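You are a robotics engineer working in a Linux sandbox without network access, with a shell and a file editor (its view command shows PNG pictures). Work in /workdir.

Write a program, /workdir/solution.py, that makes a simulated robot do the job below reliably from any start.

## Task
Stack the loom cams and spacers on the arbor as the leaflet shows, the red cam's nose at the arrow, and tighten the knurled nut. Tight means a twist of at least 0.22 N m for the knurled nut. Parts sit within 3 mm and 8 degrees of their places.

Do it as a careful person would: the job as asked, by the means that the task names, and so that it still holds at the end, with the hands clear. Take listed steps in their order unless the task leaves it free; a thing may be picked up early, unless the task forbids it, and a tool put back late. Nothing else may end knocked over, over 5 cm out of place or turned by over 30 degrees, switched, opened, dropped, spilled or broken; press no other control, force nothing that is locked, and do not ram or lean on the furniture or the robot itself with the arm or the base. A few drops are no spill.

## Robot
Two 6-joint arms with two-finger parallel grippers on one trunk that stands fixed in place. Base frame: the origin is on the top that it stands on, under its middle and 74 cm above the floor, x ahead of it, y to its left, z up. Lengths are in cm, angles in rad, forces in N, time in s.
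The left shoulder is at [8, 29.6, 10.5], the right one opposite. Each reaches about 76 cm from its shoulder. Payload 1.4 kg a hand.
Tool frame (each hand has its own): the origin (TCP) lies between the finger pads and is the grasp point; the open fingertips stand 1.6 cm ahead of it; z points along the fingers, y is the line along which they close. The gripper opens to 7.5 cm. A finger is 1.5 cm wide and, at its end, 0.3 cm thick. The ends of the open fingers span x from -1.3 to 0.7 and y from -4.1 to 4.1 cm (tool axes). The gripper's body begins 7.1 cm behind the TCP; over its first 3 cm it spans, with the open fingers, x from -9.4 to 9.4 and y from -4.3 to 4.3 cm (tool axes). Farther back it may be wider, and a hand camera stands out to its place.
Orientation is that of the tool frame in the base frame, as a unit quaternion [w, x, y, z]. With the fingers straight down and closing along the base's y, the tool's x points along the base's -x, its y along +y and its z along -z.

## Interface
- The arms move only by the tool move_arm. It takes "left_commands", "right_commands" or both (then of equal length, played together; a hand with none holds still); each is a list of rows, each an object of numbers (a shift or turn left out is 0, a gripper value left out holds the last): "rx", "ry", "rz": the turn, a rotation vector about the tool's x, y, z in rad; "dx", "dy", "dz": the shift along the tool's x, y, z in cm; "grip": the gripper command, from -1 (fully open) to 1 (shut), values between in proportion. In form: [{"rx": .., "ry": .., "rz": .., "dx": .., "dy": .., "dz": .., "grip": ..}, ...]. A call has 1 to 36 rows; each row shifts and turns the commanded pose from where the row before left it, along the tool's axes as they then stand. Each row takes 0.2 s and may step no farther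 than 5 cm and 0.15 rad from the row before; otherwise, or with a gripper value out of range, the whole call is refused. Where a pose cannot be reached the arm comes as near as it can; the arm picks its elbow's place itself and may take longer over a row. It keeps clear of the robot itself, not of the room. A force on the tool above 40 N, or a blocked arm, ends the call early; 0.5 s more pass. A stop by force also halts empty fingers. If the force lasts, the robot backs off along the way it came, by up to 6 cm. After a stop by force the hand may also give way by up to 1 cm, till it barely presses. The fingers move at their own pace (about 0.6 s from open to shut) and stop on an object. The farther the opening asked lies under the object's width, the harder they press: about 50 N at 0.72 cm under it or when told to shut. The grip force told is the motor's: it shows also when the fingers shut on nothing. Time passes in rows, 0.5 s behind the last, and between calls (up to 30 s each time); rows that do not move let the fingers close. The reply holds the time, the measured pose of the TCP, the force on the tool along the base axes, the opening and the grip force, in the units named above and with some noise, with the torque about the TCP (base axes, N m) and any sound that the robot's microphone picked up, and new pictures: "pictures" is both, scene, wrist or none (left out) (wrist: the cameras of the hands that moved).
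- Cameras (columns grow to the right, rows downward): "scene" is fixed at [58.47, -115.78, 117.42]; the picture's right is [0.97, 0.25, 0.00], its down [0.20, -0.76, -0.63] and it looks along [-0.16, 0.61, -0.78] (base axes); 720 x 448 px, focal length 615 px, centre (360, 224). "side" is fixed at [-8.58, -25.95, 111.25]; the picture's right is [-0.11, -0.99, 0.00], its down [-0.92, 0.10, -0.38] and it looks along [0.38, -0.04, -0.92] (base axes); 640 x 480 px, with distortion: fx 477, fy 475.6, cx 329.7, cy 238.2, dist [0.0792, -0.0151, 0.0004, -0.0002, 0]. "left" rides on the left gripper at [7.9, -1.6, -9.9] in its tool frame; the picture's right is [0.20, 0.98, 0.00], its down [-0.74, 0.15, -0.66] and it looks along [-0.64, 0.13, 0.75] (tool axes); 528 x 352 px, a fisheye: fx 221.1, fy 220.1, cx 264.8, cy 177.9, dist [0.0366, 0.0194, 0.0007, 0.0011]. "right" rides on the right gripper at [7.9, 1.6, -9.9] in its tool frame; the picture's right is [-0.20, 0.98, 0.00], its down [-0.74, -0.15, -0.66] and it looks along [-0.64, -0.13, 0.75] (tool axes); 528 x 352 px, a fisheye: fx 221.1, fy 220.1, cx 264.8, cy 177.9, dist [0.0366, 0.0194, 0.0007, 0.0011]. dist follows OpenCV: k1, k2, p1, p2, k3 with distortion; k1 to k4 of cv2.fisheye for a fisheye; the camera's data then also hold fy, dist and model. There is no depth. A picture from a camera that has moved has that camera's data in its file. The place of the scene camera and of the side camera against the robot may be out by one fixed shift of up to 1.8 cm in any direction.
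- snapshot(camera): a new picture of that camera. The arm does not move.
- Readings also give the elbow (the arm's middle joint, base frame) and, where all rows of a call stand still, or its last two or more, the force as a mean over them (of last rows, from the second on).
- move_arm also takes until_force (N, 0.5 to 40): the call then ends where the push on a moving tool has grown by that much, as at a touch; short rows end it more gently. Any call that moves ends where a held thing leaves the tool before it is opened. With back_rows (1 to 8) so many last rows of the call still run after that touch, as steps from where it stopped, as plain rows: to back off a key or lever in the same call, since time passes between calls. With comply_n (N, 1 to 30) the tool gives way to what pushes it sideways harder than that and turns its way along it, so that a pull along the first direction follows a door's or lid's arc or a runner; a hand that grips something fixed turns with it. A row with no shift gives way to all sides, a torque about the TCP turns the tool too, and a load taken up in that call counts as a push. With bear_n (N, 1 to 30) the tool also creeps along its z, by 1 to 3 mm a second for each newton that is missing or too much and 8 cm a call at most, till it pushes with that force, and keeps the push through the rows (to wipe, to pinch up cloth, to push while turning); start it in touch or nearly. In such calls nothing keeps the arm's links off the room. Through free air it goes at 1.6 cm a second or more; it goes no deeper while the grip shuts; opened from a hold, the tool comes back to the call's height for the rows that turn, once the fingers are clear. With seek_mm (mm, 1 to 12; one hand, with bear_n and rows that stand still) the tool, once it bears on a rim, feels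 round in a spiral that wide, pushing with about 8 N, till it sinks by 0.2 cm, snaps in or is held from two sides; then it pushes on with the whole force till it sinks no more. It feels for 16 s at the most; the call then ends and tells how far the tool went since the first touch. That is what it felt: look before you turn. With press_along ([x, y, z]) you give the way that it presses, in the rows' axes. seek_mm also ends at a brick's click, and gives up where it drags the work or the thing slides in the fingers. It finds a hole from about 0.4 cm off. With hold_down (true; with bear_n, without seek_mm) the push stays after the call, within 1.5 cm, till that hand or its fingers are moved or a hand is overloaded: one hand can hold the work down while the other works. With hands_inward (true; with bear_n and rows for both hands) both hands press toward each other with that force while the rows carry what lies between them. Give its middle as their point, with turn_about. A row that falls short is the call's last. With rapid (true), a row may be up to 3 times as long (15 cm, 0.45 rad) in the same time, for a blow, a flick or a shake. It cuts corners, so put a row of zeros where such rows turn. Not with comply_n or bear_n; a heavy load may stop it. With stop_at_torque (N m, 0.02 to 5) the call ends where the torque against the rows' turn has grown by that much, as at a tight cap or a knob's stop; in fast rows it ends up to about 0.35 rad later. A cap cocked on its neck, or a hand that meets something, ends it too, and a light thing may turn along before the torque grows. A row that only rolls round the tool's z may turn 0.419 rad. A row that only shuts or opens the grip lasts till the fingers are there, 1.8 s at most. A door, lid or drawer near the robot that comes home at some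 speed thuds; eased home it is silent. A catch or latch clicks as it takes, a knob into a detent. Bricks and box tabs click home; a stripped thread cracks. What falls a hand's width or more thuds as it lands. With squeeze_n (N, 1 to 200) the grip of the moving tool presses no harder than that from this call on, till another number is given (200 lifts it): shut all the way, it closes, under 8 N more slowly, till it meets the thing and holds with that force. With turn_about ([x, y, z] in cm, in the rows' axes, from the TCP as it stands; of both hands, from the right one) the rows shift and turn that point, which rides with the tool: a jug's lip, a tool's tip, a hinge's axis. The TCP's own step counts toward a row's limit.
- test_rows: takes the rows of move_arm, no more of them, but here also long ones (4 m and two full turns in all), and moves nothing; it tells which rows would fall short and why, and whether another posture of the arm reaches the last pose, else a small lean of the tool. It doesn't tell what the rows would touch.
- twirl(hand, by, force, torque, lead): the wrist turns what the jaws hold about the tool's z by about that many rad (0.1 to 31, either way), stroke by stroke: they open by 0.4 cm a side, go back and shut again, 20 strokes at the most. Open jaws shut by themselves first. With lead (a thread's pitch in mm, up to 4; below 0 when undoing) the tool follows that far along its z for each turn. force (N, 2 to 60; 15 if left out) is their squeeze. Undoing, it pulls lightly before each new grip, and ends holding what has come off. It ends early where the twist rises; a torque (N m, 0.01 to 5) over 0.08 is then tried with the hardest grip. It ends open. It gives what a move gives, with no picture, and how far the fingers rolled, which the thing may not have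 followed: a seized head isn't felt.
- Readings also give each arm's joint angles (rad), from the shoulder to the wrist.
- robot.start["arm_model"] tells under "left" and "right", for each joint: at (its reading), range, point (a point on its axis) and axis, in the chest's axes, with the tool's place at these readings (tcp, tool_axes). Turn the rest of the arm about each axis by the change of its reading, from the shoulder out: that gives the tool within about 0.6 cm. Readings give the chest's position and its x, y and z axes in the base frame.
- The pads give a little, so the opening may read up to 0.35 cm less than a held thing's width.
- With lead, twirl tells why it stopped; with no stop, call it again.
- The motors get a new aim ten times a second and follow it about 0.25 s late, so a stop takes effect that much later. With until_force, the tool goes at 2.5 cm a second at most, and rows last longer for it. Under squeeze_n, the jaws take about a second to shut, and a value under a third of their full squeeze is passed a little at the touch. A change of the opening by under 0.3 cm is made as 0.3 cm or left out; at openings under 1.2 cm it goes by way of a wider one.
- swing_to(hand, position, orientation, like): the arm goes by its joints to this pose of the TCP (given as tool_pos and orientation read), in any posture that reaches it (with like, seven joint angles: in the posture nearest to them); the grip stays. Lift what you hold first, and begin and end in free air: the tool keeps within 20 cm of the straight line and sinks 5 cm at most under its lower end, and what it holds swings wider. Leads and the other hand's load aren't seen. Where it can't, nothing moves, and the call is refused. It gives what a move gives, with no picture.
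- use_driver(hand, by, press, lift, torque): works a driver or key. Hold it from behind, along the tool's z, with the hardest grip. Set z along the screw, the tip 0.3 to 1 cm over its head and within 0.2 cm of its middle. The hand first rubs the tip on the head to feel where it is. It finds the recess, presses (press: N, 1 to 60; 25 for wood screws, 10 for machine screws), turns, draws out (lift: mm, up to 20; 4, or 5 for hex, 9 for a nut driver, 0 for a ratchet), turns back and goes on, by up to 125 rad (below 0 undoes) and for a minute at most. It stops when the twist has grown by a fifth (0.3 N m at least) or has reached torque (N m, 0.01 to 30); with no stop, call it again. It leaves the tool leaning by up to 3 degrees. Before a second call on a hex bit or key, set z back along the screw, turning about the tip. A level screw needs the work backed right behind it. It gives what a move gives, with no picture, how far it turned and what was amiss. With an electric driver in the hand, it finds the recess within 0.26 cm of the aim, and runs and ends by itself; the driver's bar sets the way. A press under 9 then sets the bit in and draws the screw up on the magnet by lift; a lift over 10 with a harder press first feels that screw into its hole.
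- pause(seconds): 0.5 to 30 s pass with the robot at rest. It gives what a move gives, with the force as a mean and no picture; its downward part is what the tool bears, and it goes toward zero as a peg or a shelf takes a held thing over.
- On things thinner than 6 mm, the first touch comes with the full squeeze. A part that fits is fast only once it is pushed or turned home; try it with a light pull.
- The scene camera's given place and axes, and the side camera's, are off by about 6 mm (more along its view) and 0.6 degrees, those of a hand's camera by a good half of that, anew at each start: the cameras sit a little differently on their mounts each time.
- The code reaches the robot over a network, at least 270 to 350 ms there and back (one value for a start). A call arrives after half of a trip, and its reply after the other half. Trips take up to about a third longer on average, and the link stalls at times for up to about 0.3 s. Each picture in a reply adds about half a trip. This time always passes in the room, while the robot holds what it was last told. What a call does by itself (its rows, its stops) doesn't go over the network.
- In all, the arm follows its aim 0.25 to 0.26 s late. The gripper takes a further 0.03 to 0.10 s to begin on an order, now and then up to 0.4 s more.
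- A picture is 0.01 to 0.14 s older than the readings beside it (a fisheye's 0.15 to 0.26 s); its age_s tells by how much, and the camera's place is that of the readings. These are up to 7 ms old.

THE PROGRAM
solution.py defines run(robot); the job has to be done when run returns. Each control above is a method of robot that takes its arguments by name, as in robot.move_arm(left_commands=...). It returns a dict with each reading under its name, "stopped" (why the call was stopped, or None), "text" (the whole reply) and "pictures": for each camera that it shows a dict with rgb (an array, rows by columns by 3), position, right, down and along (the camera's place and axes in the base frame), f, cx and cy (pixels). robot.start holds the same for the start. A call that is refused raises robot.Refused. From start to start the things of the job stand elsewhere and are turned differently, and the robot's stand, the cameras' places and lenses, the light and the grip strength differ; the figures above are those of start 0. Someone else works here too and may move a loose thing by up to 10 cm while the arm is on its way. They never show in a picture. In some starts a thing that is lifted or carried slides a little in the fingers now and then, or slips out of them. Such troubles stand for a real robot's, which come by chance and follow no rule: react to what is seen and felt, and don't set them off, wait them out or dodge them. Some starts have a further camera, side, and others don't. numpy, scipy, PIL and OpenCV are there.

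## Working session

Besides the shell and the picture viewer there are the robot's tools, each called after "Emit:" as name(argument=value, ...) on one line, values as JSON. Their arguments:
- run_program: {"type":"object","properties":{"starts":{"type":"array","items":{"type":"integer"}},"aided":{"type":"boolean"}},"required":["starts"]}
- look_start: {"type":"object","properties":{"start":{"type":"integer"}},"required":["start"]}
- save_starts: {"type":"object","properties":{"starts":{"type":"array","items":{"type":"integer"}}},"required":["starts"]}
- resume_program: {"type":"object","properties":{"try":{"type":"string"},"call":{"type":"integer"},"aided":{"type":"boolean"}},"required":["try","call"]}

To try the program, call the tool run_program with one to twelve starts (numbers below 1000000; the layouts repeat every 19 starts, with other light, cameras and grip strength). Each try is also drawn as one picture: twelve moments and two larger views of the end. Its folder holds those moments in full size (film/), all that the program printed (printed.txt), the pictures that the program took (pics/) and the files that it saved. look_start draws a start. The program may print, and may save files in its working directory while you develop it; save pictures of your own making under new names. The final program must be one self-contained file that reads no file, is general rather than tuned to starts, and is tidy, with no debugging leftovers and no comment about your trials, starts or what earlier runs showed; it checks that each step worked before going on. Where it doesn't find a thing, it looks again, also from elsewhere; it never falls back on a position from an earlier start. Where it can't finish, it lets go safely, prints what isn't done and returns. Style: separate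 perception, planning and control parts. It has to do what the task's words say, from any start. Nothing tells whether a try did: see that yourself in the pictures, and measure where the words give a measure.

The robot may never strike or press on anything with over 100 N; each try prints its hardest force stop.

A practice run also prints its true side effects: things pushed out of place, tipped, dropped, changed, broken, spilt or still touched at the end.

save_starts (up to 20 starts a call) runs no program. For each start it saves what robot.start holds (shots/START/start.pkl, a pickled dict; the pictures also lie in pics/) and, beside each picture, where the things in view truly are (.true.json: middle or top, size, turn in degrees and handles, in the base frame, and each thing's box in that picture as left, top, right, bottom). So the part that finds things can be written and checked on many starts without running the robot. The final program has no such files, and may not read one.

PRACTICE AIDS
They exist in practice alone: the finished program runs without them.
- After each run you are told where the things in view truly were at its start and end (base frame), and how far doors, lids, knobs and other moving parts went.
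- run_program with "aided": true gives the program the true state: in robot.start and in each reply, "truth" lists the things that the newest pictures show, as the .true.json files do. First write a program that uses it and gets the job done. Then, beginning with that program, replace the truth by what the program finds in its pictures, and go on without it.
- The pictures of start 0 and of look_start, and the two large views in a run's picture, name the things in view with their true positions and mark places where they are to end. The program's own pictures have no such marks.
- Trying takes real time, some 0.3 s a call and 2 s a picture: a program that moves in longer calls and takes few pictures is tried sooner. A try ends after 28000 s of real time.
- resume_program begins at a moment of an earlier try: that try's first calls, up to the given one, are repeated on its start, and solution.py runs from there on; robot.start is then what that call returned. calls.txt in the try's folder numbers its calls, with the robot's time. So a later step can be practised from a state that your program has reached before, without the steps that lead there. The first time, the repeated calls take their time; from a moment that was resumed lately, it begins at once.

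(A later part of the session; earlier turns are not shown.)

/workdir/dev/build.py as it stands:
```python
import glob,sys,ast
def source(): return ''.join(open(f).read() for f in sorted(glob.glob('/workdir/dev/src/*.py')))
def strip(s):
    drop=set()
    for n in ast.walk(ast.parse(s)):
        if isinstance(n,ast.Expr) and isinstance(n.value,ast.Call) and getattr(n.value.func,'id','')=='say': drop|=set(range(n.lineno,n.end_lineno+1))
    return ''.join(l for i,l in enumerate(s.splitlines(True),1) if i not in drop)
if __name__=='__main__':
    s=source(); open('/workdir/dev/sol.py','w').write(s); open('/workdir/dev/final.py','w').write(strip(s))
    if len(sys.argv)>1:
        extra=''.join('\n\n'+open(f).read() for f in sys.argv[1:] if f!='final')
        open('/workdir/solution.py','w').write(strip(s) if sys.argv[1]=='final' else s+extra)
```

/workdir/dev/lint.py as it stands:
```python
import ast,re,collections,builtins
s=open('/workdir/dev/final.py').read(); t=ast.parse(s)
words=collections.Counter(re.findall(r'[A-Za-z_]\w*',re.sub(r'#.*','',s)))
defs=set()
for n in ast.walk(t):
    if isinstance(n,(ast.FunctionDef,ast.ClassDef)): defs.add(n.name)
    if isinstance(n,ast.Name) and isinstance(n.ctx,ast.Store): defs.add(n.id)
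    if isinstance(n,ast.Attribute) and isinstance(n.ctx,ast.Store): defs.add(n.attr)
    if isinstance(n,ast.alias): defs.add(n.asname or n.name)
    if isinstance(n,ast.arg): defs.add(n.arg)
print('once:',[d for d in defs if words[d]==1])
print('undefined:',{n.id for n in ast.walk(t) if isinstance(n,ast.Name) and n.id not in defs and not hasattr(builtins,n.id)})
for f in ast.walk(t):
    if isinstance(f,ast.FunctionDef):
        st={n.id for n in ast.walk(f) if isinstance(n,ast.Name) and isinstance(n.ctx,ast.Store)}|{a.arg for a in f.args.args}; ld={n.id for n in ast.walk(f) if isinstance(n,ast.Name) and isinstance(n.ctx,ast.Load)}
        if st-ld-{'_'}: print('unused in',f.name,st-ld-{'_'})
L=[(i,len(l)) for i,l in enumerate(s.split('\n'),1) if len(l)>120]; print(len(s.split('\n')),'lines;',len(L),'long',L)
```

```bash
cd /workdir; export OMP_NUM_THREADS=1 OPENBLAS_NUM_THREADS=1; python dev/build.py final; python dev/lint.py; python -c "import solution; print(solution.run)"; cp solution.py dev/solution_041.py; grep -n -i -E "say\(|open\(|pickle|truth|debug|trial|todo|imwrite|time\.sleep|import os" solution.py; grep -n "print(" solution.py; grep -n "#" solution.py | grep -v "=====" | cut -c1-175; wc -l solution.py; md5sum solution.py
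```

```text
once: ['__add__']
undefined: {'trouble', 'refusal'}
2080 lines; 0 long []
<function run at 0x7f2f87d944a0>
1447:        print(f"{occasion}: {trouble}.")
2042:                print(f"Step {step + 1}: {trouble}.")
2076:        print(f"Done: all parts are seated on the arbor, and the nut took {job.turner.rises()[-1]:.2f} N m.")
2078:        print(f"Stopped: {trouble}.  Not done: {', '.join(kind.name for kind, _ in STEPS[job.step:])}.")
43:UPTURNED_NUT = replace(NUT, bore=0.58)  # it shows the boss and the countersink of its underside
46:FLANK = np.arccos((RED.radius - NOSE_RADIUS) / NOSE_CENTRE)  # the bearing that a cam's straight flank faces
49:# The leaflet's steps from the bottom up, with each cam's nose counted anticlockwise from the arrow.
68:# Geometry
202:# PERCEPTION
283:    contrasts: np.ndarray  # weights of red, green and blue; zeros where any change of colour counts
284:    walls: np.ndarray  # depth of the wall under a point: where it faces the camera, its foot is the edge
480:# How dark the leaflet's print is, in squares of 2 cm.
580:CLOSE_RANGE = 30  # within it a hand's camera tells a part from what merely looks like one
581:SURE = 0.3  # the certainty from which a part is taken to be real
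700:# PLANNING
725:        self.limits[int(self.side < 0), 0] = -1.9 * self.side  # farther inward the arm would meet the trunk
772:    # Spheres round the hand, as x, y, z and radius in the tool's frame; a finger's y follows from the opening.
780:    FOOT_BOX = prism(rectangle(-4.1, 4.1, -10.9, 10.9), 7)  # the robot keeps its hands out of this box round each foot
781:    MIDDLE = np.array([0, 0.3, 1.5, 1.3, 0, 0])  # a usual posture, from which the joints' errors of gain are counted
786:        self.errors = np.zeros((4, 6))  # each joint's lasting offset, passing offset and gain, and the tool's twist
791:        self.setbacks = []  # angles at which the work went wrong, to be shunned
920:    leaflet_trust: float = 0.0  # the best match of its print, and 1 more if that view was anchored on the plate
923:    fallen: set = field(default_factory=set)  # the kinds of which a part may no longer lie flat and upright
1003:LEEWAY = 0.045  # what a joint keeps in hand for its play
1004:SAFE_HEIGHT = 22  # at which a hand passes over the arbor
1005:JOINT_SWEEP = np.array([40, 35, 30, 22, 18, 12])  # about how far the hand moves for a rad of each joint
1133:    READY = 4.5  # how far above a grasp the fingers begin their descent
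1134:    TIP_ROOM = 0.15  # how far the fingertips stay above a part's underside
1135:    DETOUR = 4.0  # the cost of setting a part down and taking it anew
1295:# CONTROL
1305:    MOST_STRAIN = 5.5  # a tool that stays farther than this from its command is held back by something
1306:    BERTH = 2.5  # the robot stops an arm that comes about this near to the other one
1311:        self.slack = np.zeros(6)  # where in its play each joint's command stands, from -1 to 1
1312:        self.load = None  # the held Part, with its pose in the tool's frame
1313:        self.rest = None  # the angles at which it is out of the way
1314:        self.sightings = 0  # how many of its camera's pictures have served its calibration
1596:        self.choose_rests()  # the leaflet's place is known better by now
1627:        self.taken_as = None  # the held part's pose in the tool's frame when it was gripped or last slid
1639:        if fit.support < 0.65:  # the other arm may have measured it, and the two can be some cm apart
1726:        arm.push(raised(arm.tool, -0.1))  # with the push still on, the opening fingers would strike the table
1849:    TIPS, OPENING = 13.1, 5.0  # the fingertips' height, which is clear of the collar, and their opening between strokes
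1850:    ROW = 0.125  # the turn of one row
1851:    TIGHT = 0.34  # the rise of the twist in N m over that of the running nut: the 0.22 asked for, and a margin
1906:    MOST_MOVES = 30  # for one step
1911:        self.at_arbor = None  # the arm that may have left the step's part on the arbor
1912:        self.threaded = False  # whether the part was felt to go on the arbor before it was let go
1934:        part.certainty = min(part.certainty, SURE + 0.05)  # should this go wrong, others of its kind come first
2079 solution.py
7fb74ec495bdb3da5d6ed556bad500a8  solution.py
```

Emit:
run_program(starts=[76000,76001,76002,76003,76004,76005,76006,76007,76008,76009])

```text
start 76000: the program ran to its end; ended at 1160 s after 564 calls; force stops 0; side effects: none; picture: runs/041_start76000/film.png
truly, at the start (base frame, cm): loom cam middle [31.9, -8.1, 0.6], turned 159.0 degrees; cam spacer middle [14.4, -23.7, 0.6], turned -11.0 degrees; loom cam middle [41.2, -61.2, 0.6], turned -150.0 degrees; cam spacer middle [30.6, 6.9, 0.6], turned 32.0 degrees; loom cam middle [15.4, -8.0, 0.6], turned -93.0 degrees; cam spacer middle [27.5, -41.7, 0.6], turned -22.0 degrees; loom cam middle [52.4, -32.3, 0.6], turned 149.0 degrees; thrust collar middle [67.6, -38.6, 0.5], turned -156.0 degrees; knurled nut middle [62.8, -45.4, 0.9], turned 67.0 degrees; cam leaflet middle [61.1, -5.9, 13.3], turned -41.0 degrees
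truly, at the end (base frame, cm): loom cam middle [34.6, -25.0, 3.6], turned -45.0 degrees; cam spacer middle [33.8, -24.2, 7.2], turned -108.0 degrees; loom cam middle [34.6, -23.3, 6.0], turned 45.0 degrees; cam spacer middle [33.8, -24.2, 9.6], turned -35.0 degrees; loom cam middle [32.9, -23.4, 8.4], turned 136.0 degrees; cam spacer middle [33.9, -24.2, 4.8], turned 143.0 degrees; loom cam middle [33.0, -25.0, 10.8], turned -135.0 degrees; thrust collar middle [33.8, -24.2, 11.9], turned -79.0 degrees; knurled nut middle [33.8, -24.2, 13.3], turned 148.0 degrees; fabric microscope focus knob middle [72.6, 28.5, 28.0], turned to 0.9 degrees (shut 0.0, open 280.0)
truly, parts that move: fabric microscope focus knob turns from 0 (shut) to 280 (open) degrees: 0.9 at the start, 0.9 to 0.9 on the way, 0.9 at the end
Done: all parts are seated on the arbor, and the nut took 0.38 N m.

start 76001: the program ran to its end; ended at 1177 s after 557 calls; force stops 0; side effects: none; picture: runs/041_start76001/film.png
truly, at the start (base frame, cm): loom cam middle [25.7, 24.8, 0.6], turned -15.0 degrees; cam spacer middle [17.6, 27.0, 0.6], turned -36.0 degrees; loom cam middle [9.2, -8.9, 0.6], turned 89.0 degrees; cam spacer middle [33.6, 45.1, 0.6], turned 157.0 degrees; loom cam middle [23.1, 51.7, 0.6], turned -130.0 degrees; cam spacer middle [4.6, 8.3, 0.6], turned 155.0 degrees; loom cam middle [24.4, -0.9, 0.6], turned 77.0 degrees; thrust collar middle [33.1, 4.4, 0.5], turned -1.0 degrees; knurled nut middle [37.1, -11.2, 0.9], turned 157.0 degrees; cam leaflet middle [54.6, 15.2, 13.3], turned -95.0 degrees
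truly, at the end (base frame, cm): loom cam middle [21.8, 12.8, 3.6], turned -90.0 degrees; cam spacer middle [21.7, 14.0, 4.8], turned 4.0 degrees; loom cam middle [23.0, 14.0, 6.0], turned 0.0 degrees; cam spacer middle [21.7, 14.0, 9.6], turned 46.0 degrees; loom cam middle [21.8, 15.2, 8.4], turned 90.0 degrees; cam spacer middle [21.8, 14.0, 7.2], turned -124.0 degrees; loom cam middle [20.6, 14.0, 10.8], turned 179.0 degrees; thrust collar middle [21.7, 14.0, 11.9], turned -41.0 degrees; knurled nut middle [21.8, 14.0, 13.3], turned -180.0 degrees
Done: all parts are seated on the arbor, and the nut took 0.43 N m.

start 76002: the program ran to its end; ended at 1203 s after 554 calls; force stops 0; side effects: none; picture: runs/041_start76002/film.png
truly, at the start (base frame, cm): loom cam middle [28.8, 20.1, 0.6], turned 97.0 degrees; cam spacer middle [6.9, 7.0, 0.6], turned 102.0 degrees; loom cam middle [17.3, -16.1, 0.6], turned 74.0 degrees; cam spacer middle [27.1, 27.3, 0.6], turned 5.0 degrees; loom cam middle [24.4, 35.9, 0.6], turned 80.0 degrees; cam spacer middle [10.1, -1.4, 0.6], turned -44.0 degrees; loom cam middle [22.8, -2.2, 0.6], turned 54.0 degrees; thrust collar middle [32.7, -3.3, 0.5], turned -74.0 degrees; knurled nut middle [31.3, -23.7, 0.9], turned 110.0 degrees; cam leaflet middle [50.9, 6.8, 13.3], turned -86.0 degrees
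truly, at the end (base frame, cm): loom cam middle [16.8, 7.8, 3.6], turned -90.0 degrees; cam spacer middle [16.8, 9.0, 4.8], turned 153.0 degrees; loom cam middle [18.0, 9.0, 6.0], turned 0.0 degrees; cam spacer middle [16.8, 9.0, 9.6], turned 66.0 degrees; loom cam middle [16.8, 10.2, 8.4], turned 90.0 degrees; cam spacer middle [16.7, 9.0, 7.2], turned 66.0 degrees; loom cam middle [15.6, 9.0, 10.8], turned -180.0 degrees; thrust collar middle [16.8, 9.0, 11.9], turned -145.0 degrees; knurled nut middle [16.8, 9.0, 13.3], turned -26.0 degrees
truly, parts that move: fabric microscope focus knob turns from 0 (shut) to 280 (open) degrees: 0.9 at the start, 0.9 to 0.9 on the way, 0.9 at the end
Done: all parts are seated on the arbor, and the nut took 0.37 N m.

start 76003: the program ran to its end; ended at 2316 s after 908 calls; force stops 0; side effects: none; picture: runs/041_start76003/film.png
truly, at the start (base frame, cm): loom cam middle [47.5, 24.0, 0.6], turned 19.0 degrees; cam spacer middle [25.4, 42.2, 0.6], turned -144.0 degrees; loom cam middle [20.7, -9.9, 0.6], turned -125.0 degrees; cam spacer middle [47.5, 40.3, 0.6], turned 166.0 degrees; loom cam middle [44.1, 55.8, 0.6], turned -123.0 degrees; cam spacer middle [29.6, 9.1, 0.6], turned 140.0 degrees; loom cam middle [23.2, 14.4, 0.6], turned 50.0 degrees; thrust collar middle [26.0, 31.2, 0.5], turned -166.0 degrees; knurled nut middle [23.2, -22.0, 0.9], turned -33.0 degrees
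truly, at the end (base frame, cm): loom cam middle [31.5, 22.0, 3.6], turned -135.0 degrees; cam spacer middle [32.4, 22.8, 7.2], turned -155.0 degrees; loom cam middle [33.2, 21.9, 6.0], turned -45.0 degrees; cam spacer middle [32.3, 22.8, 9.6], turned -49.0 degrees; loom cam middle [33.2, 23.6, 8.4], turned 45.0 degrees; cam spacer middle [32.4, 22.7, 4.8], turned 65.0 degrees; loom cam middle [31.5, 23.7, 10.8], turned 135.0 degrees; thrust collar middle [32.4, 22.7, 11.9], turned 179.0 degrees; knurled nut middle [33.4, 14.0, 1.5], turned -104.0 degrees
Step 1: the left arm stopped short: stopped in row 26 (left hand): the held thing left the tool; the commanded pose is now the measured one.
Step 9: the left arm stopped short: stopped in row 25 (left hand): the held thing left the tool; the commanded pose is now the measured one.
Step 9: the knurled nut is not where it was seen.
Step 9: the knurled nut is not where it was seen.
Step 9: the knurled nut is not where it was seen.
Step 9: the knurled nut is not where it was seen.
Step 9: the knurled nut is not where it was seen.
Step 9: the knurled nut is not where it was seen.
Step 9: the knurled nut is not where it was seen.
Step 9: the knurled nut is not where it was seen.
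Step 9: the knurled nut is not where it was seen.
Stopped: the knurled nut did not go on after 10 mishaps.  Not done: knurled nut.

start 76004: the program ran to its end; ended at 1214 s after 611 calls; force stops 0; side effects: none; picture: runs/041_start76004/film.png
truly, at the start (base frame, cm): loom cam middle [31.8, 12.9, 0.6], turned -145.0 degrees; cam spacer middle [0.8, 8.9, 0.6], turned 9.0 degrees; loom cam middle [26.9, -27.5, 0.6], turned 126.0 degrees; cam spacer middle [28.7, 30.2, 0.6], turned -46.0 degrees; loom cam middle [27.2, 41.7, 0.6], turned -73.0 degrees; cam spacer middle [4.9, -15.4, 0.6], turned -170.0 degrees; loom cam middle [30.2, 1.1, 0.6], turned -78.0 degrees; thrust collar middle [36.0, -9.7, 0.5], turned -43.0 degrees; knurled nut middle [40.1, -32.5, 0.9], turned -72.0 degrees; cam leaflet middle [54.0, 14.7, 13.3], turned -96.0 degrees
truly, at the end (base frame, cm): loom cam middle [21.8, 2.8, 3.6], turned -89.0 degrees; cam spacer middle [21.8, 4.0, 4.8], turned -70.0 degrees; loom cam middle [23.0, 4.0, 6.0], turned 0.0 degrees; cam spacer middle [21.8, 4.1, 9.6], turned 33.0 degrees; loom cam middle [21.8, 5.2, 8.4], turned 90.0 degrees; cam spacer middle [21.8, 4.0, 7.2], turned 70.0 degrees; loom cam middle [20.6, 4.0, 10.8], turned 180.0 degrees; thrust collar middle [21.8, 4.0, 11.9], turned -101.0 degrees; knurled nut middle [21.8, 4.0, 13.3], turned 165.0 degrees
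Done: all parts are seated on the arbor, and the nut took 0.47 N m.

start 76005: the program ran to its end; ended at 1314 s after 714 calls; force stops 0; side effects: none; picture: runs/041_start76005/film.png
truly, at the start (base frame, cm): loom cam middle [33.7, 23.5, 0.6], turned 105.0 degrees; cam spacer middle [39.7, 33.2, 0.6], turned -38.0 degrees; loom cam middle [30.8, -25.1, 0.6], turned 179.0 degrees; cam spacer middle [32.1, 36.0, 0.6], turned 80.0 degrees; loom cam middle [22.5, 28.2, 0.6], turned -140.0 degrees; cam spacer middle [15.4, -0.2, 0.6], turned 157.0 degrees; loom cam middle [36.0, -7.7, 0.6], turned -177.0 degrees; thrust collar middle [13.0, -16.2, 0.5], turned 150.0 degrees; knurled nut middle [44.1, -12.8, 0.9], turned -59.0 degrees; cam leaflet middle [60.3, 2.9, 13.3], turned -91.0 degrees
truly, at the end (base frame, cm): loom cam middle [26.8, 2.8, 3.6], turned -90.0 degrees; cam spacer middle [26.7, 4.0, 7.2], turned -57.0 degrees; loom cam middle [28.0, 4.0, 6.0], turned 0.0 degrees; cam spacer middle [26.8, 3.9, 9.6], turned 79.0 degrees; loom cam middle [26.8, 5.2, 8.4], turned 90.0 degrees; cam spacer middle [26.9, 4.0, 4.8], turned -22.0 degrees; loom cam middle [25.6, 4.0, 10.8], turned 180.0 degrees; thrust collar middle [26.7, 4.0, 11.9], turned 80.0 degrees; knurled nut middle [26.8, 4.0, 13.3], turned -56.0 degrees
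Step 5: the left arm stopped short: stopped in row 9 (left hand): the held thing left the tool; the commanded pose is now the measured one.
Done: all parts are seated on the arbor, and the nut took 0.41 N m.

start 76006: the program ran to its end; ended at 1328 s after 610 calls; force stops 0; side effects: none; picture: runs/041_start76006/film.png
truly, at the start (base frame, cm): loom cam middle [45.9, 28.2, 0.6], turned -161.0 degrees; cam spacer middle [32.2, 35.9, 0.6], turned -102.0 degrees; loom cam middle [6.4, 13.1, 0.6], turned -85.0 degrees; cam spacer middle [60.3, 32.3, 0.6], turned -121.0 degrees; loom cam middle [44.1, 43.8, 0.6], turned -168.0 degrees; cam spacer middle [15.6, 31.6, 0.6], turned 102.0 degrees; loom cam middle [37.3, 8.6, 0.6], turned 65.0 degrees; thrust collar middle [6.0, -10.7, 0.5], turned 131.0 degrees; knurled nut middle [17.4, 3.4, 0.9], turned 118.0 degrees; cam leaflet middle [50.5, -3.7, 13.3], turned -138.0 degrees
truly, at the end (base frame, cm): loom cam middle [31.5, 21.9, 3.6], turned -136.0 degrees; cam spacer middle [32.4, 22.7, 4.8], turned -79.0 degrees; loom cam middle [33.2, 21.9, 6.0], turned -46.0 degrees; cam spacer middle [32.4, 22.7, 9.6], turned 103.0 degrees; loom cam middle [33.3, 23.6, 8.4], turned 45.0 degrees; cam spacer middle [32.4, 22.7, 7.2], turned 155.0 degrees; loom cam middle [31.6, 23.6, 10.8], turned 135.0 degrees; thrust collar middle [32.3, 22.7, 11.9], turned -97.0 degrees; knurled nut middle [32.4, 22.8, 13.3], turned 64.0 degrees; cam leaflet middle [50.5, -3.7, 13.3], turned -138.0 degrees
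Step 1: the red cam is not where it was seen.
Step 3: the right arm stopped short: out of reach.
Step 3: there is no free way for the left arm.
Step 3: there is no free way for the left arm.
Step 3: the yellow cam does not come to rest over the arbor.
Done: all parts are seated on the arbor, and the nut took 0.43 N m.

start 76007: the program ran to its end; ended at 1274 s after 593 calls; force stops 0; side effects: none; picture: runs/041_start76007/film.png
truly, at the start (base frame, cm): loom cam middle [29.3, 35.3, 0.6], turned -41.0 degrees; cam spacer middle [18.1, 36.6, 0.6], turned -113.0 degrees; loom cam middle [20.8, -8.6, 0.6], turned 113.0 degrees; cam spacer middle [40.8, 46.0, 0.6], turned -14.0 degrees; loom cam middle [14.3, 47.8, 0.6], turned 33.0 degrees; cam spacer middle [14.1, -0.5, 0.6], turned -143.0 degrees; loom cam middle [28.8, 1.1, 0.6], turned 90.0 degrees; thrust collar middle [22.6, -26.4, 0.5], turned 92.0 degrees; knurled nut middle [13.2, -19.9, 0.9], turned -159.0 degrees; cam leaflet middle [54.9, 18.0, 13.3], turned -88.0 degrees
truly, at the end (base frame, cm): loom cam middle [21.8, 12.8, 3.6], turned -90.0 degrees; cam spacer middle [21.8, 14.0, 7.2], turned -92.0 degrees; loom cam middle [23.0, 14.0, 6.0], turned -1.0 degrees; cam spacer middle [21.8, 14.0, 9.6], turned -122.0 degrees; loom cam middle [21.8, 15.2, 8.4], turned 89.0 degrees; cam spacer middle [21.8, 14.0, 4.8], turned 148.0 degrees; loom cam middle [20.6, 14.0, 10.8], turned -180.0 degrees; thrust collar middle [21.8, 14.0, 11.9], turned -37.0 degrees; knurled nut middle [21.8, 14.0, 13.3], turned 129.0 degrees
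Step 1: the red cam is not where it was seen.
Step 9: the knurled nut catches on the arbor.
Done: all parts are seated on the arbor, and the nut took 0.47 N m.

start 76008: the program ran to its end; ended at 1449 s after 611 calls; force stops 0; side effects: none; picture: runs/041_start76008/film.png
truly, at the start (base frame, cm): loom cam middle [34.0, 39.2, 0.6], turned -105.0 degrees; cam spacer middle [24.4, 33.6, 0.6], turned -119.0 degrees; loom cam middle [8.5, -13.4, 0.6], turned 7.0 degrees; cam spacer middle [37.7, 53.6, 0.6], turned -133.0 degrees; loom cam middle [12.9, 50.1, 0.6], turned -63.0 degrees; cam spacer middle [22.7, 7.2, 0.6], turned -135.0 degrees; loom cam middle [42.1, 9.4, 0.6], turned 129.0 degrees; thrust collar middle [37.6, -10.2, 0.5], turned 153.0 degrees; knurled nut middle [28.9, -14.9, 0.9], turned -61.0 degrees; cam leaflet middle [59.9, 24.6, 13.3], turned -93.0 degrees
truly, at the end (base frame, cm): loom cam middle [26.8, 17.8, 3.6], turned -90.0 degrees; cam spacer middle [26.8, 19.1, 7.2], turned 42.0 degrees; loom cam middle [28.0, 19.0, 6.0], turned 0.0 degrees; cam spacer middle [26.7, 19.0, 9.6], turned 167.0 degrees; loom cam middle [26.8, 20.2, 8.4], turned 90.0 degrees; cam spacer middle [26.8, 19.0, 4.8], turned 46.0 degrees; loom cam middle [25.6, 19.0, 10.8], turned 180.0 degrees; thrust collar middle [26.8, 19.1, 11.9], turned -56.0 degrees; knurled nut middle [26.8, 19.0, 13.3], turned -20.0 degrees
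Done: all parts are seated on the arbor, and the nut took 0.42 N m.

start 76009: the program ran to its end; ended at 1206 s after 570 calls; force stops 0; side effects: none; picture: runs/041_start76009/film.png
truly, at the start (base frame, cm): loom cam middle [36.6, 13.1, 0.6], turned -39.0 degrees; cam spacer middle [29.5, 22.3, 0.6], turned -61.0 degrees; loom cam middle [34.1, -14.3, 0.6], turned 153.0 degrees; cam spacer middle [34.8, 39.5, 0.6], turned -37.0 degrees; loom cam middle [15.6, 43.0, 0.6], turned 92.0 degrees; cam spacer middle [7.9, -8.9, 0.6], turned -154.0 degrees; loom cam middle [22.6, -5.7, 0.6], turned 176.0 degrees; thrust collar middle [15.8, 5.3, 0.5], turned 153.0 degrees; knurled nut middle [33.8, -28.3, 0.9], turned 176.0 degrees; cam leaflet middle [60.1, 4.3, 13.3], turned -96.0 degrees
truly, at the end (base frame, cm): loom cam middle [26.8, 7.8, 3.6], turned -90.0 degrees; cam spacer middle [26.8, 8.9, 4.8], turned -90.0 degrees; loom cam middle [28.0, 9.0, 6.0], turned 0.0 degrees; cam spacer middle [26.8, 8.9, 9.6], turned -106.0 degrees; loom cam middle [26.8, 10.2, 8.4], turned 90.0 degrees; cam spacer middle [26.8, 9.0, 7.2], turned 57.0 degrees; loom cam middle [25.6, 9.0, 10.8], turned 179.0 degrees; thrust collar middle [26.8, 9.1, 11.9], turned -46.0 degrees; knurled nut middle [26.8, 9.0, 13.3], turned 2.0 degrees
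Step 6: the spacer is not where it was seen.
Done: all parts are seated on the arbor, and the nut took 0.40 N m.
```

```bash
cd /workdir/runs/041_start76003; ls pics | wc -l; ls pics | tail -30 | tr '\n' ' '; ls film; sed -n '/def find_parts/,$p' /workdir/dev/src/b_see.py | head -5; sed -n 375,499p /workdir/dev/src/b_see.py
```

```text
558
911_left.json 911_left.png 917_left.json 917_left.png 920_left.json 920_left.png 923_left.json 923_left.png 925_left.json 925_left.png 928_left.json 928_left.png 935_left.json 935_left.png 938_left.json 938_left.png 940_left.json 940_left.png 944_left.json 944_left.png 946_left.json 946_left.png 952_left.json 952_left.png 956_left.json 956_left.png 958_left.json 958_left.png 960_left.json 960_left.png 00_0s.png
01_73s.png
02_173s.png
03_280s.png
04_436s.png
05_681s.png
06_1012s.png
07_1190s.png
08_1430s.png
09_1642s.png
10_2008s.png
11_2316s.png
def find_parts(view, centre, half_size, resting_height, fallen=None):
    """The loose parts in a square of the table.

    resting_height gives NaN for places where no part can lie.  Parts of the fallen kind may lie any way up.
    """


def is_upturned(view, fit):
    """Whether the nut lies upside down, given its fit as an upright one."""
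    return best_fit(view, UPTURNED_NUT, [fit.pose], doubt_of(NUT, 0.3, 0.3, 0.02, 0)).support > max(fit.support, 0.7)


CLOSE_RANGE = 30  # within it a hand's camera tells a part from what merely looks like one
SURE = 0.3  # the certainty from which a part is taken to be real
HUES = {RED: (-2, 22), YELLOW: (54, 24), GREEN: (137, 17), BLUE: (230, 22), SPACER: (38, 26)}


def likeness(top, kind):
    """How much the cells of a top view look like the middle of such a part."""
    if kind is NUT:
        face, bore = top.ring(top.brightness, 0.9, 1.4), top.ring(top.brightness, 0, 0.3)
        darkest = -maximum_filter(-cv2.blur(top.brightness, (3, 3)), footprint=ring_cells(0.9, 1.3, top.cell))
        return (darkest - bore) / face * np.clip(2 - top.ring(top.saturation, 0.7, 1.5) / 0.16, 0, 1)
    if kind is COLLAR:
        face, table = top.ring(top.brightness, 1.1, 2.1), top.ring(top.brightness, 2.7, 3.4)
        return (1 - face / table) * np.clip(2 - top.ring(top.saturation, 1.1, 2.1) / 0.2, 0, 1)
    tinted = top.tinted(*HUES[kind], 0.5)
    return (top.ring(tinted, 1.15, kind.radius) - top.ring(tinted, kind.radius + 0.6, kind.radius + 1.2)
            - 0.3 * top.ring(tinted, 0, 0.6))


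def ring_cells(inner, outer, cell):
    steps = np.arange(-int(outer / cell), int(outer / cell) + 1) * cell
    return (np.hypot(*np.meshgrid(steps, steps)) >= inner) & (np.hypot(*np.meshgrid(steps, steps)) <= outer)


def nose_direction(top, kind, cell):
    yaws = np.arange(0, 2 * np.pi, 10 * DEG)
    nose = cv2.blur(top.tinted(*HUES[kind], 0.5), (int(1.6 / top.cell) | 1,) * 2)
    around = NOSE_CENTRE / top.cell * bearing(yaws)[:, :2] + cell[::-1]
    columns, rows = np.int32(np.round(around)).clip(0, len(nose) - 1).T
    return yaws[nose[rows, columns].argmax()]


def on_edge(kind, lowest):
    """The pose of a part that stands on its rim at its own bearing lowest, with its top facing along x."""
    return make_pose(turn(1, 90 * DEG) @ turn(2, -lowest), (-kind.height / 2, 0, kind.radius))


def find_standing_rings(view, top, kind, resting_height):
    """Round parts that stand on their edges: lone oblong patches of brass, black or knurl, seen from close by."""
    grey = np.clip(2 - top.saturation / 0.2, 0, 1)
    if kind is NUT:
        light = view.image.mean(2) ** (1 / view.GAMMA) + 0.1
        ripple = cv2.blur(abs(cv2.blur(light, (2, 2)) / cv2.blur(light, (6, 6)) - 1), (3, 3))
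        marks = grey * np.minimum(view.sample(view.project(top.points), ripple) / 0.06, 1)
    elif kind is COLLAR:
        marks = grey * np.clip((0.5 - top.brightness) / 0.2, 0, 1)
    else:
        marks = top.tinted(*HUES[kind], 0.5)
    scores = top.ring(marks, 0, min(kind.height, 1.2)) - 2 * top.ring(marks, kind.radius + 0.8, kind.radius + 1.6)
    spins = turn(2, np.arange(0, 180, 10) * DEG)
    filled = np.array([top.mean_over(marks, rectangle(-0.6, 0.6, -2.2, 2.2) @ spin.T) for spin in spins])
    for cell, place in places_of(view, top, top.peaks(scores, 0.5, 2.5), kind.radius, resting_height):
        ray, spin = view.eye - place[:3, 3], spins[filled[:, cell[0], cell[1]].argmax()]
        if length(ray) < CLOSE_RANGE:
            pose = place @ make_pose(spin, (0, 0, 0)) @ on_edge(kind, 90 * DEG)
            yield Part(kind, pose, SURE + (scores[cell] - 0.66) / 2, ray[2] > 0.88 * length(ray))


def find_standing_cams(view, top, kind, resting_height, doubt):
    """Cams that stand on a flank: patches of their colour that fit their outline as it is seen from aside."""
    stats, middles = cv2.connectedComponentsWithStats(np.uint8(top.tinted(*HUES[kind], 0.5) > 0.5))[2:]
    areas = stats[:, cv2.CC_STAT_AREA] * top.cell ** 2
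    cells = [(int(row), int(column)) for column, row in middles[(areas > 4) & (areas < 70)]]
    for _, place in places_of(view, top, cells, 2.0, resting_height):
        ray, fits = view.eye - place[:3, 3], []
        for flank, aside in itertools.product((FLANK, -FLANK), np.arange(-66, 67, 22) * DEG):
            stance = on_edge(kind, flank)
            stance = shifted(stance, -transform(stance, (1.0, 0, kind.height)) * (1, 1, 0))
            guess = place @ flat_pose(0, 0, np.arctan2(ray[1], ray[0]) + aside)
            fit = fit_outline(view, OUTLINES[kind].moved(stance), guess, doubt, 0.6 * view.pixels_per_cm(guess[:3, 3]))
            fits.append(replace(fit, pose=fit.pose @ stance))
        fit = max(fits, key=lambda fit: fit.support)
        if fit.support > 0.8 and fit.pose[:3, 2] @ ray > 0.25 * length(ray):
            yield Part(kind, fit.pose, fit.support * fit.in_sight ** 0.5, view.on_hand and length(ray) < CLOSE_RANGE)


def places_of(view, top, cells, height, resting_height):
    """Those cells that may show a part's point at this height, each with the place on the bench under that point."""
    for cell in cells:
        ray, z = top.points[cell] - view.eye, resting_height(top.points[cell])
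        middle = view.eye + ray * (z + height - view.eye[2]) / ray[2]
        if not np.isnan(z) and -ray[2] > 0.3 * length(ray) and view.sees(middle[None])[0]:
            yield cell, flat_pose(*middle[:2], 0, z)


def find_parts(view, centre, half_size, resting_height, fallen=None):
    """The loose parts in a square of the table.

    resting_height gives NaN for places where no part can lie.  Parts of the fallen kind may lie any way up.
    """
    top, found = TopView(view, centre, half_size, 1.2, 0.2), []
    for kind in KINDS:
        scores = likeness(top, kind)
        doubt = doubt_of(kind, 0.6, 0.45, 0.02, 0.3) if view.on_hand else doubt_of(kind, 0.6, 1e-3, 1e-4, 0.3)
        places = places_of(view, top, top.peaks(scores, 0.15, 1.5), kind.height, resting_height)
        for cell, place in itertools.islice(places, 6):
            guess = place @ flat_pose(0, 0, nose_direction(top, kind, cell) if kind.is_cam else 0)
            close = view.on_hand and length(place[:3, 3] - view.eye) < CLOSE_RANGE
            seen_as = kind
            if close:
                fit = best_fit(view, kind, [guess], doubt)
                if kind is fallen is NUT and is_upturned(view, fit):
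                    seen_as, fit = UPTURNED_NUT, best_fit(view, UPTURNED_NUT, [guess], doubt)
                if kind is fallen and may_lean(kind, place, resting_height):
                    fit = fit_askew(view, seen_as, fit, leaning_all_round(guess))
            else:
                fit = fit_outline(view, OUTLINES[kind], guess, doubt, 0.6 * view.pixels_per_cm(place[:3, 3]))
            found.append(Part(seen_as, fit.pose, min(scores[cell], 1) * fit.support * fit.in_sight ** 0.5, close))
        if kind is fallen and kind.is_cam:
            found += find_standing_cams(view, top, kind, resting_height, doubt)
    found.sort(key=lambda part: -part.certainty * (1.5 if part.kind.is_cam else 1))
    if fallen in (SPACER, COLLAR, NUT) and view.on_hand:
        found += find_standing_rings(view, top, fallen, resting_height)
    kept = []
    for part in found:
        if part.certainty > 0.2 and not any(part.overlaps(other) for other in kept):
            kept.append(part)
    return kept
```

View /workdir/runs/041_start76003/film.png

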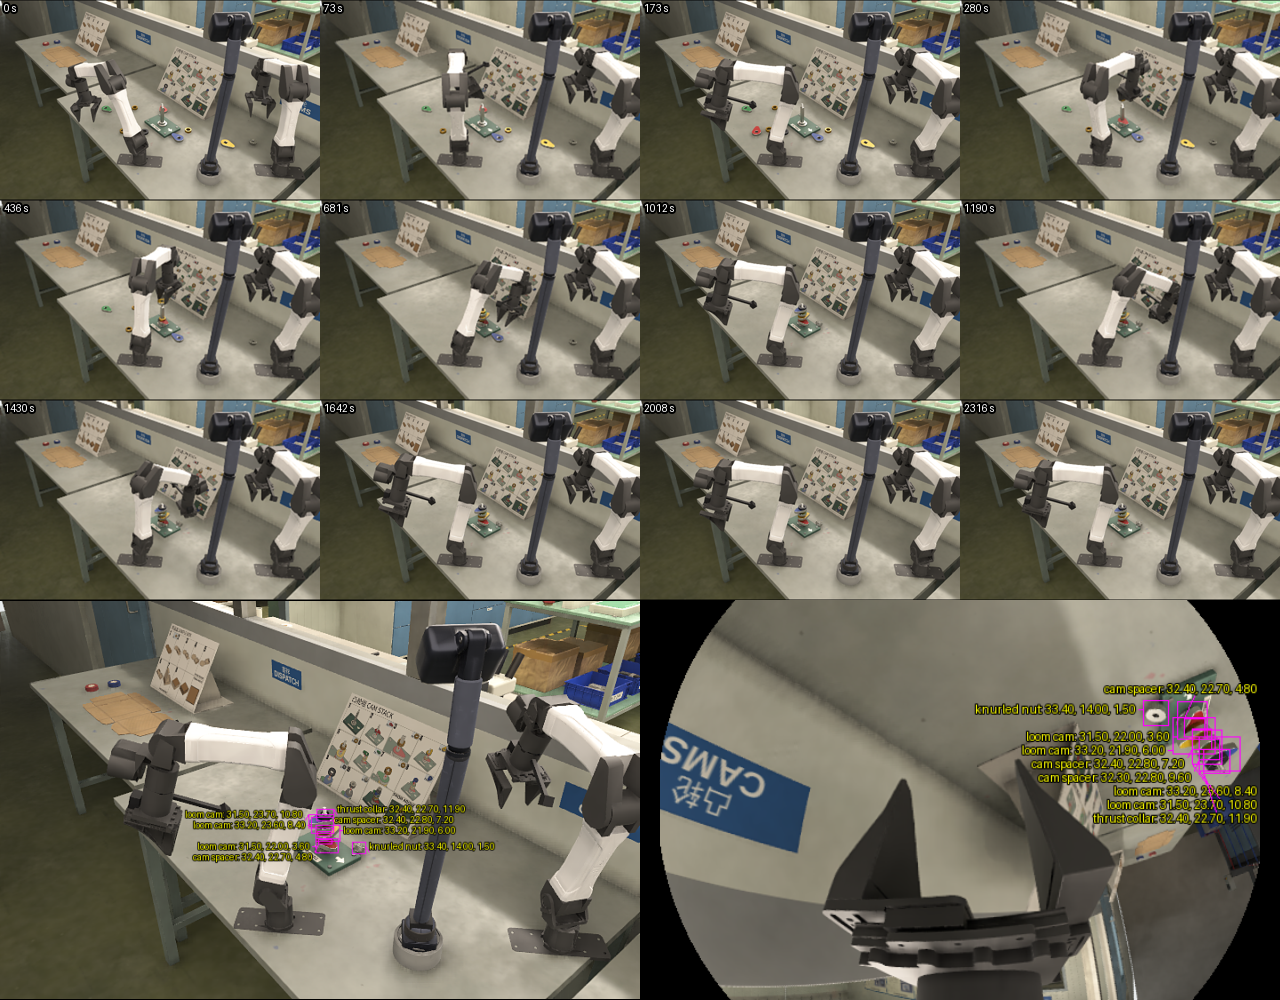

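```bash
cd /workdir/dev; export OMP_NUM_THREADS=1 OPENBLAS_NUM_THREADS=1; cat ../runs/041_start76003/pics/960_left.json | cut -c1-700; echo; sed -n 1,374p src/b_see.py | grep -v "^$" | sed -n '1,225p'
```

```text
{"position": [30.64, 3.06, 14.08], "right": [-0.9678, 0.1834, -0.1722], "down": [-0.0148, 0.6419, 0.7666], "along": [0.2511, 0.7445, -0.6186], "f": 221.1, "cx": 264.8, "cy": 177.9, "fy": 220.1, "dist": [0.0366, 0.0194, 0.0007, 0.0011], "model": "fisheye", "age_s": 0.253}

# ======================================================================================================================
# PERCEPTION
# ======================================================================================================================
class View:
    """One picture, scaled so that the table is white, with its camera and the solids that hide parts of it."""
    GAMMA = 1.6
    def __init__(self, picture, pose, occluders, focus):
        self.lens, self.pose, self.on_hand = picture, pose, picture.get("model") == "fisheye"
        self.occluders = [solid for solid in occluders if solid.distance(self.eye) > 0.5]
        self.image = picture["rgb"].astype(np.float32)
        around = np.stack(np.meshgrid(*[np.arange(-24, 25, 3.0)] * 2, [0.0]), -1).reshape(-1, 3) + (*focus[:2], 0)
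        table = around[self.sees(around)]
        white = np.median(self.colours(table) if len(table) > 20 else self.image.reshape(-1, 3), 0)
        self.image = (self.image / np.maximum(white, 1).astype(np.float32)) ** self.GAMMA
    @property
    def eye(self):
        return self.pose[:3, 3]
    @staticmethod
    def told_pose(picture):
        axes = np.array([picture["right"], picture["down"], picture["along"]]).T
        return make_pose(Rotation.from_matrix(axes).as_matrix(), picture["position"])
    def project(self, points):
        x, y, z = np.moveaxis((points - self.eye) @ self.pose[:3, :3], -1, 0)
        k = self.lens.get("dist")
        if self.on_hand:
            out = np.hypot(x, y) + 1e-9
            angle = np.arctan2(out, z)
            scale = angle * np.polyval([*k[::-1], 1], angle ** 2) / out
            x, y = x * scale, y * scale
        else:
            x, y = x / np.maximum(z, 1e-3), y / np.maximum(z, 1e-3)
            if k is not None:
                r2 = np.minimum(x * x + y * y, 2)
                scale = np.polyval([k[4], k[1], k[0], 1], r2)
                x, y = (x * scale + 2 * k[2] * x * y + k[3] * (r2 + 2 * x * x),
                        y * scale + 2 * k[3] * x * y + k[2] * (r2 + 2 * y * y))
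        focal = self.lens["f"], self.lens.get("fy", self.lens["f"])
        return np.stack([x, y], -1) * focal + (self.lens["cx"], self.lens["cy"])
    def frames(self, points):
        """Whether points lie inside the picture."""
        pixels, size = self.project(points), np.array(self.image.shape[1::-1])
        inside = ((pixels > 3) & (pixels < size - 4)).all(-1)
        if self.on_hand:
            inside &= length(pixels - size / 2) < size[0] / 2 - 10
        return inside
    def sees(self, points, margin=0.2):
        seen = self.frames(points)
        for solid in self.occluders:
            seen[seen] = ~solid.hides(self.eye, points[seen], margin)
        return seen
    def behind(self, solids):
        """The same view with more things that hide others."""
        view = copy.copy(self)
        view.occluders = self.occluders + [solid for solid in solids if solid.distance(self.eye) > 0.5]
        return view
    def sample(self, pixels, image=None):
        image = self.image if image is None else image
        grid = np.clip(pixels, -9, 9999).astype(np.float32).reshape(len(pixels), -1, 2)
        values = cv2.remap(image, grid, None, cv2.INTER_LINEAR, borderMode=cv2.BORDER_REPLICATE)
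        return values.reshape(pixels.shape[:-1] + image.shape[2:])
    def colours(self, points):
        return self.sample(self.project(points))
    def pixels_per_cm(self, point):
        return self.lens["f"] / length(point - self.eye)
@dataclass
class Outline:
    """Points on a thing's edges.  Going along an edge, the side that has more of the contrast lies to the left."""
    points: np.ndarray
    tangents: np.ndarray
    contrasts: np.ndarray  # weights of red, green and blue; zeros where any change of colour counts
    walls: np.ndarray  # depth of the wall under a point: where it faces the camera, its foot is the edge
    @classmethod
    def along(cls, corners, contrast=(0, 0, 0), wall=0.0, spacing=0.35):
        points, tangents = [], []
        for start, step in zip(np.asarray(corners, float), np.diff(corners, axis=0)):
            count = max(1, int(length(step) / spacing))
            points += [start + step * (i + 1) / (count + 1) for i in range(count)]
            tangents += [step / length(step)] * count
        count = len(points)
        return cls(np.array(points), np.array(tangents), np.tile(contrast, (count, 1)), np.full(count, wall))
    def __add__(self, other):
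        return Outline(*map(np.concatenate, zip(astuple(self), astuple(other))))
    def moved(self, pose):
        return replace(self, points=transform(pose, self.points), tangents=self.tangents @ pose[:3, :3].T)
    def colourless(self):
        return replace(self, contrasts=0 * self.contrasts)
    def seen_from(self, eye):
        facing = (np.cross(self.tangents, (0, 0, 1)) * (eye - self.points)).sum(1) > 0
        return self.points - np.outer(facing * self.walls, (0, 0, 1))
@dataclass
class Fit:
    """A fitted pose, the share of the outline that is in sight, and the share of that which lies on edges."""
    pose: np.ndarray
    in_sight: float
    support: float
    covariance: np.ndarray
def find_edges(view, points, tangents, contrasts, reach):
    """For each outline point, the best edge across it within so many pixels: its pixel, normal and strength."""
    pixels = view.project(points)
    along = view.project(points + 0.01 * tangents) - pixels
    along /= length(along)[:, None] + 1e-12
    across = along[:, ::-1] * (-1, 1)
    steps = np.arange(-reach - 3, reach + 3.1, 0.5)
    line = pixels[:, None] + steps[:, None] * across[:, None]
    profile = np.mean([view.sample(line + side * along[:, None]) for side in (-1, 0, 1)], 0)
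    slope = -2 * gaussian_filter1d(profile, 1.6, axis=1, order=1)
    strength = np.where(contrasts.any(1)[:, None], (slope * contrasts[:, None]).sum(2), length(slope) / 1.7)
    before, here, after = strength[:, :-2], strength[:, 1:-1], strength[:, 2:]
    steps = steps[1:-1]
    peaks = np.where((here >= before) & (here >= after) & (abs(steps) <= reach + 0.5), here, 0)
    best = np.arange(len(points)), (peaks * np.exp(-0.5 * (steps / reach) ** 2)).argmax(1)
    bend = np.minimum(before[best] - 2 * here[best] + after[best], -1e-6)
    offset = steps[best[1]] + 0.25 * np.clip((before[best] - after[best]) / bend, -2, 2)
    return pixels + offset[:, None] * across, across, peaks[best]
def doubts(*spreads):
    """The covariance of independent errors."""
    return np.diag(np.square(spreads))
def fit_outline(view, outline, guess, doubt, reach=8.0, start=None):
    """Moves an outline onto the picture's edges.  doubt is the guess's covariance, as a twist in its own axes."""
    nudges, prior = np.vstack([np.zeros(6), 1e-4 * np.eye(6)]), np.linalg.inv(doubt)
    twist = np.zeros(6) if start is None else twist_between(np.eye(4), inverse(guess) @ start)
    for width in [*np.geomspace(max(reach, 2.5), 2, 3 + int(reach / 4)), 2]:
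        pose = guess @ displaced(np.eye(4), twist)
        local = outline.seen_from(transform(inverse(pose), view.eye))
        points = transform(pose, local)
        seen = view.sees(points)
        edges, across, strength = find_edges(view, points, outline.tangents @ pose[:3, :3].T, outline.contrasts, width)
        used = seen & (strength > 0.02)
        if used.sum() < 6:
            return Fit(guess, seen.mean(), 0.0, doubt)
        for _ in range(3):
            pixels = view.project(transform(guess @ displaced(np.eye(4), twist + nudges), local[used]))
            misses = ((pixels - edges[used]) * across[used]).sum(-1)
            slopes = (misses[1:] - misses[0]) / 1e-4
            weights = np.minimum(strength[used] / 0.06, 1) / ((width / 3) ** 2 + 2 * misses[0] ** 2)
            information = (slopes * weights) @ slopes.T + prior
            twist -= np.linalg.solve(information, (slopes * weights) @ misses[0] + prior @ twist)
    support = (abs(misses[0]) < 1.0).sum() / seen.sum()
    return Fit(guess @ displaced(np.eye(4), twist), seen.mean(), support, np.linalg.inv(information))
DARK, PALE, TEAL = (-0.33, -0.33, -0.33), (0.6, 0.1, 0.3), (-1.6, 1.3, 0.3)
TINTS = {RED: (1, -0.5, -0.5), YELLOW: (0.5, 0.5, -1), GREEN: (-0.5, 1, -0.5), BLUE: (-0.5, -0.5, 1),
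         SPACER: (0.2, 0, -2), COLLAR: DARK, NUT: (0, 0, 0)}
def rim(kind, z=0.0, inset=0.0):
    """A part's outer edge, anticlockwise."""
    if not kind.is_cam:
        return arc(kind.radius - inset, z)
    back = arc(kind.radius - inset, z, start=FLANK, end=2 * np.pi - FLANK, pieces=28)
    return np.vstack([back, arc(NOSE_RADIUS - inset, z, (NOSE_CENTRE, 0), -FLANK, FLANK, 10), back[:1]])
def part_outline(kind):
    top, bore, tint = kind.height, kind.bore, TINTS.get(kind)
    if kind.is_cam:
        return (Outline.along(rim(kind, top, 0.05), tint)
                + Outline.along(rectangle(-bore, bore, -bore, bore, top)[::-1], tint))
    if kind.name == NUT.name:
        face = kind.radius if kind is NUT else BOSS_RADIUS
        return Outline.along(arc(face - 0.03, top)) + Outline.along(arc(bore, top, pieces=20), DARK)
    return Outline.along(rim(kind, top, 0.02), tint, top) + Outline.along(arc(bore, top, pieces=20))
def plate_outline():
    """The plate's edge, label, arrow, flange and bolts."""
    (x, y), z = PLATE_HALF, PLATE_TOP
    arrow = [(4.87, -0.5), (6.18, -0.5), (6.18, -1.41), (7.92, 0), (6.18, 1.41), (6.18, 0.5), (4.87, 0.5), (4.87, -0.5)]
    outline = (Outline.along(rectangle(-x, x, -y, y, z - 0.16), TEAL, spacing=0.5)
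               + Outline.along(rectangle(-3.515, 3.515, -5.3, -3.59, z)[:4], PALE)
               + Outline.along([(*corner, z) for corner in arrow], PALE)
               + Outline.along(arc(2.565, 1.92), PALE))
    for bolt in itertools.product((-7, 7), (-4, 4)):
        outline += Outline.along(arc(0.5, 1.73, bolt, pieces=10), PALE)
    return outline
def arbor_outline():
    """The shank's edges and the top of the stud."""
    outline = Outline.along(arc(0.4, STUD_TOP, pieces=14))
    for corner in itertools.product((-SHANK_HALF, SHANK_HALF), repeat=2):
        outline += Outline.along([(*corner, HUB_TOP + 0.4), (*corner, SHANK_TOP - 0.5)], spacing=0.7)
    return outline
def finger_outline():
    """The edges of the open fingers as a hand's camera sees them, in the tool's frame."""
    edge = np.array([(-4.16, 3.75, -4.0), (-0.52, 3.75, 1.23), (0.7, 3.9, 1.6), (0.8, 4.15, -0.2), (0.95, 4.33, -1.94),
                     (1.27, 5.38, -5.3)])
    return Outline.along(edge[::-1], DARK) + Outline.along(edge * (1, -1, 1), DARK)
OUTLINES = {kind: part_outline(kind) for kind in (*KINDS, UPTURNED_NUT)}
PLATE_OUTLINE, ARBOR_OUTLINE, FINGER_OUTLINE = plate_outline(), arbor_outline(), finger_outline()
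def fit_part(view, kind, guess, doubt, reach, start=None):
    """Fits a part's outline.  The metal parts mirror what is round them, so in the end any edge counts for them."""
    fit = fit_outline(view, OUTLINES[kind], guess, doubt, reach, start)
    return fit if kind.is_cam else fit_outline(view, OUTLINES[kind].colourless(), guess, doubt, 3, fit.pose)
class TopView:
    """A square of a level plane, cut from a picture and seen from straight above."""
    def __init__(self, view, centre, half_size, z, cell):
        self.cell, steps = cell, np.arange(-half_size, half_size, cell)
        self.points = np.stack(np.meshgrid(centre[0] + steps, centre[1] + steps, [z]), -1)[:, :, 0]
        image = np.where(view.frames(self.points)[..., None], view.colours(self.points), np.float32(1))
        self.hue, saturation, value = cv2.split(cv2.cvtColor(image, cv2.COLOR_RGB2HSV))
        self.saturation, self.brightness = saturation * value / (value + 0.06), image.mean(2)
    def tinted(self, hue, tolerance, saturation):
        """How far each cell has this hue, from 0 to 1."""
        off = abs((self.hue - hue + 180) % 360 - 180)
        return np.clip((tolerance - off) / 6, 0, 1) * np.clip(1.6 * self.saturation / saturation - 0.6, 0, 1)
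    def mean_over(self, values, figure, without=None):
        """The mean of the values over a convex figure set down at each cell, leaving out a figure within it."""
        half = int(abs(figure[:, :2]).max() / self.cell) + 2
        kernel = np.zeros((2 * half + 1,) * 2, np.uint8)
        for corners, ink in ((figure, 255), (without, 0)):
            if corners is not None:
                cv2.fillConvexPoly(kernel, np.int32(np.round(16 * (corners[:, :2] / self.cell + half))), ink, shift=4)
        return cv2.filter2D(values, -1, np.float32(kernel) / kernel.sum())
    def ring(self, values, inner, outer):
        return self.mean_over(values, arc(outer), arc(inner) if inner else None)
    def peaks(self, scores, least, apart):
        """The cells of the local maxima, highest first."""
        tops = np.argwhere((scores >= maximum_filter(scores, int(2 * apart / self.cell) + 1)) & (scores > least))
        return sorted(map(tuple, tops), key=lambda cell: -scores[cell])
def find_plate(view):
    """The best fit of the base plate's outline at the places that are coloured and shaped like it, or None."""
    top = TopView(view, (20, 0), 60, PLATE_TOP, 0.5)
    teal = top.tinted(158, 28, 0.3)
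    face = rectangle(-PLATE_HALF[0], PLATE_HALF[0], -PLATE_HALF[1], PLATE_HALF[1])
    yaws = np.arange(0, np.pi, 6 * DEG)
    scores = np.array([top.mean_over(teal, face @ spin.T) - top.mean_over(teal, 1.4 * face @ spin.T, face @ spin.T)
                       for spin in turn(2, yaws)])
    doubt = doubts(1.5, 1.5, 1.0, 0.06, 0.06, 0.15) if view.on_hand else doubts(1.5, 1.5, 1e-3, 1e-4, 1e-4, 0.15)
    fits = []
    for cell in top.peaks(scores.max(0), 0.15, 4)[:3]:
        point, yaw = top.points[cell], yaws[scores[:, cell[0], cell[1]].argmax()]
        fits += [fit_outline(view, PLATE_OUTLINE, flat_pose(*point[:2], yaw + half_turn), doubt,
                             1.2 * view.pixels_per_cm(point)) for half_turn in (0, np.pi)]
```

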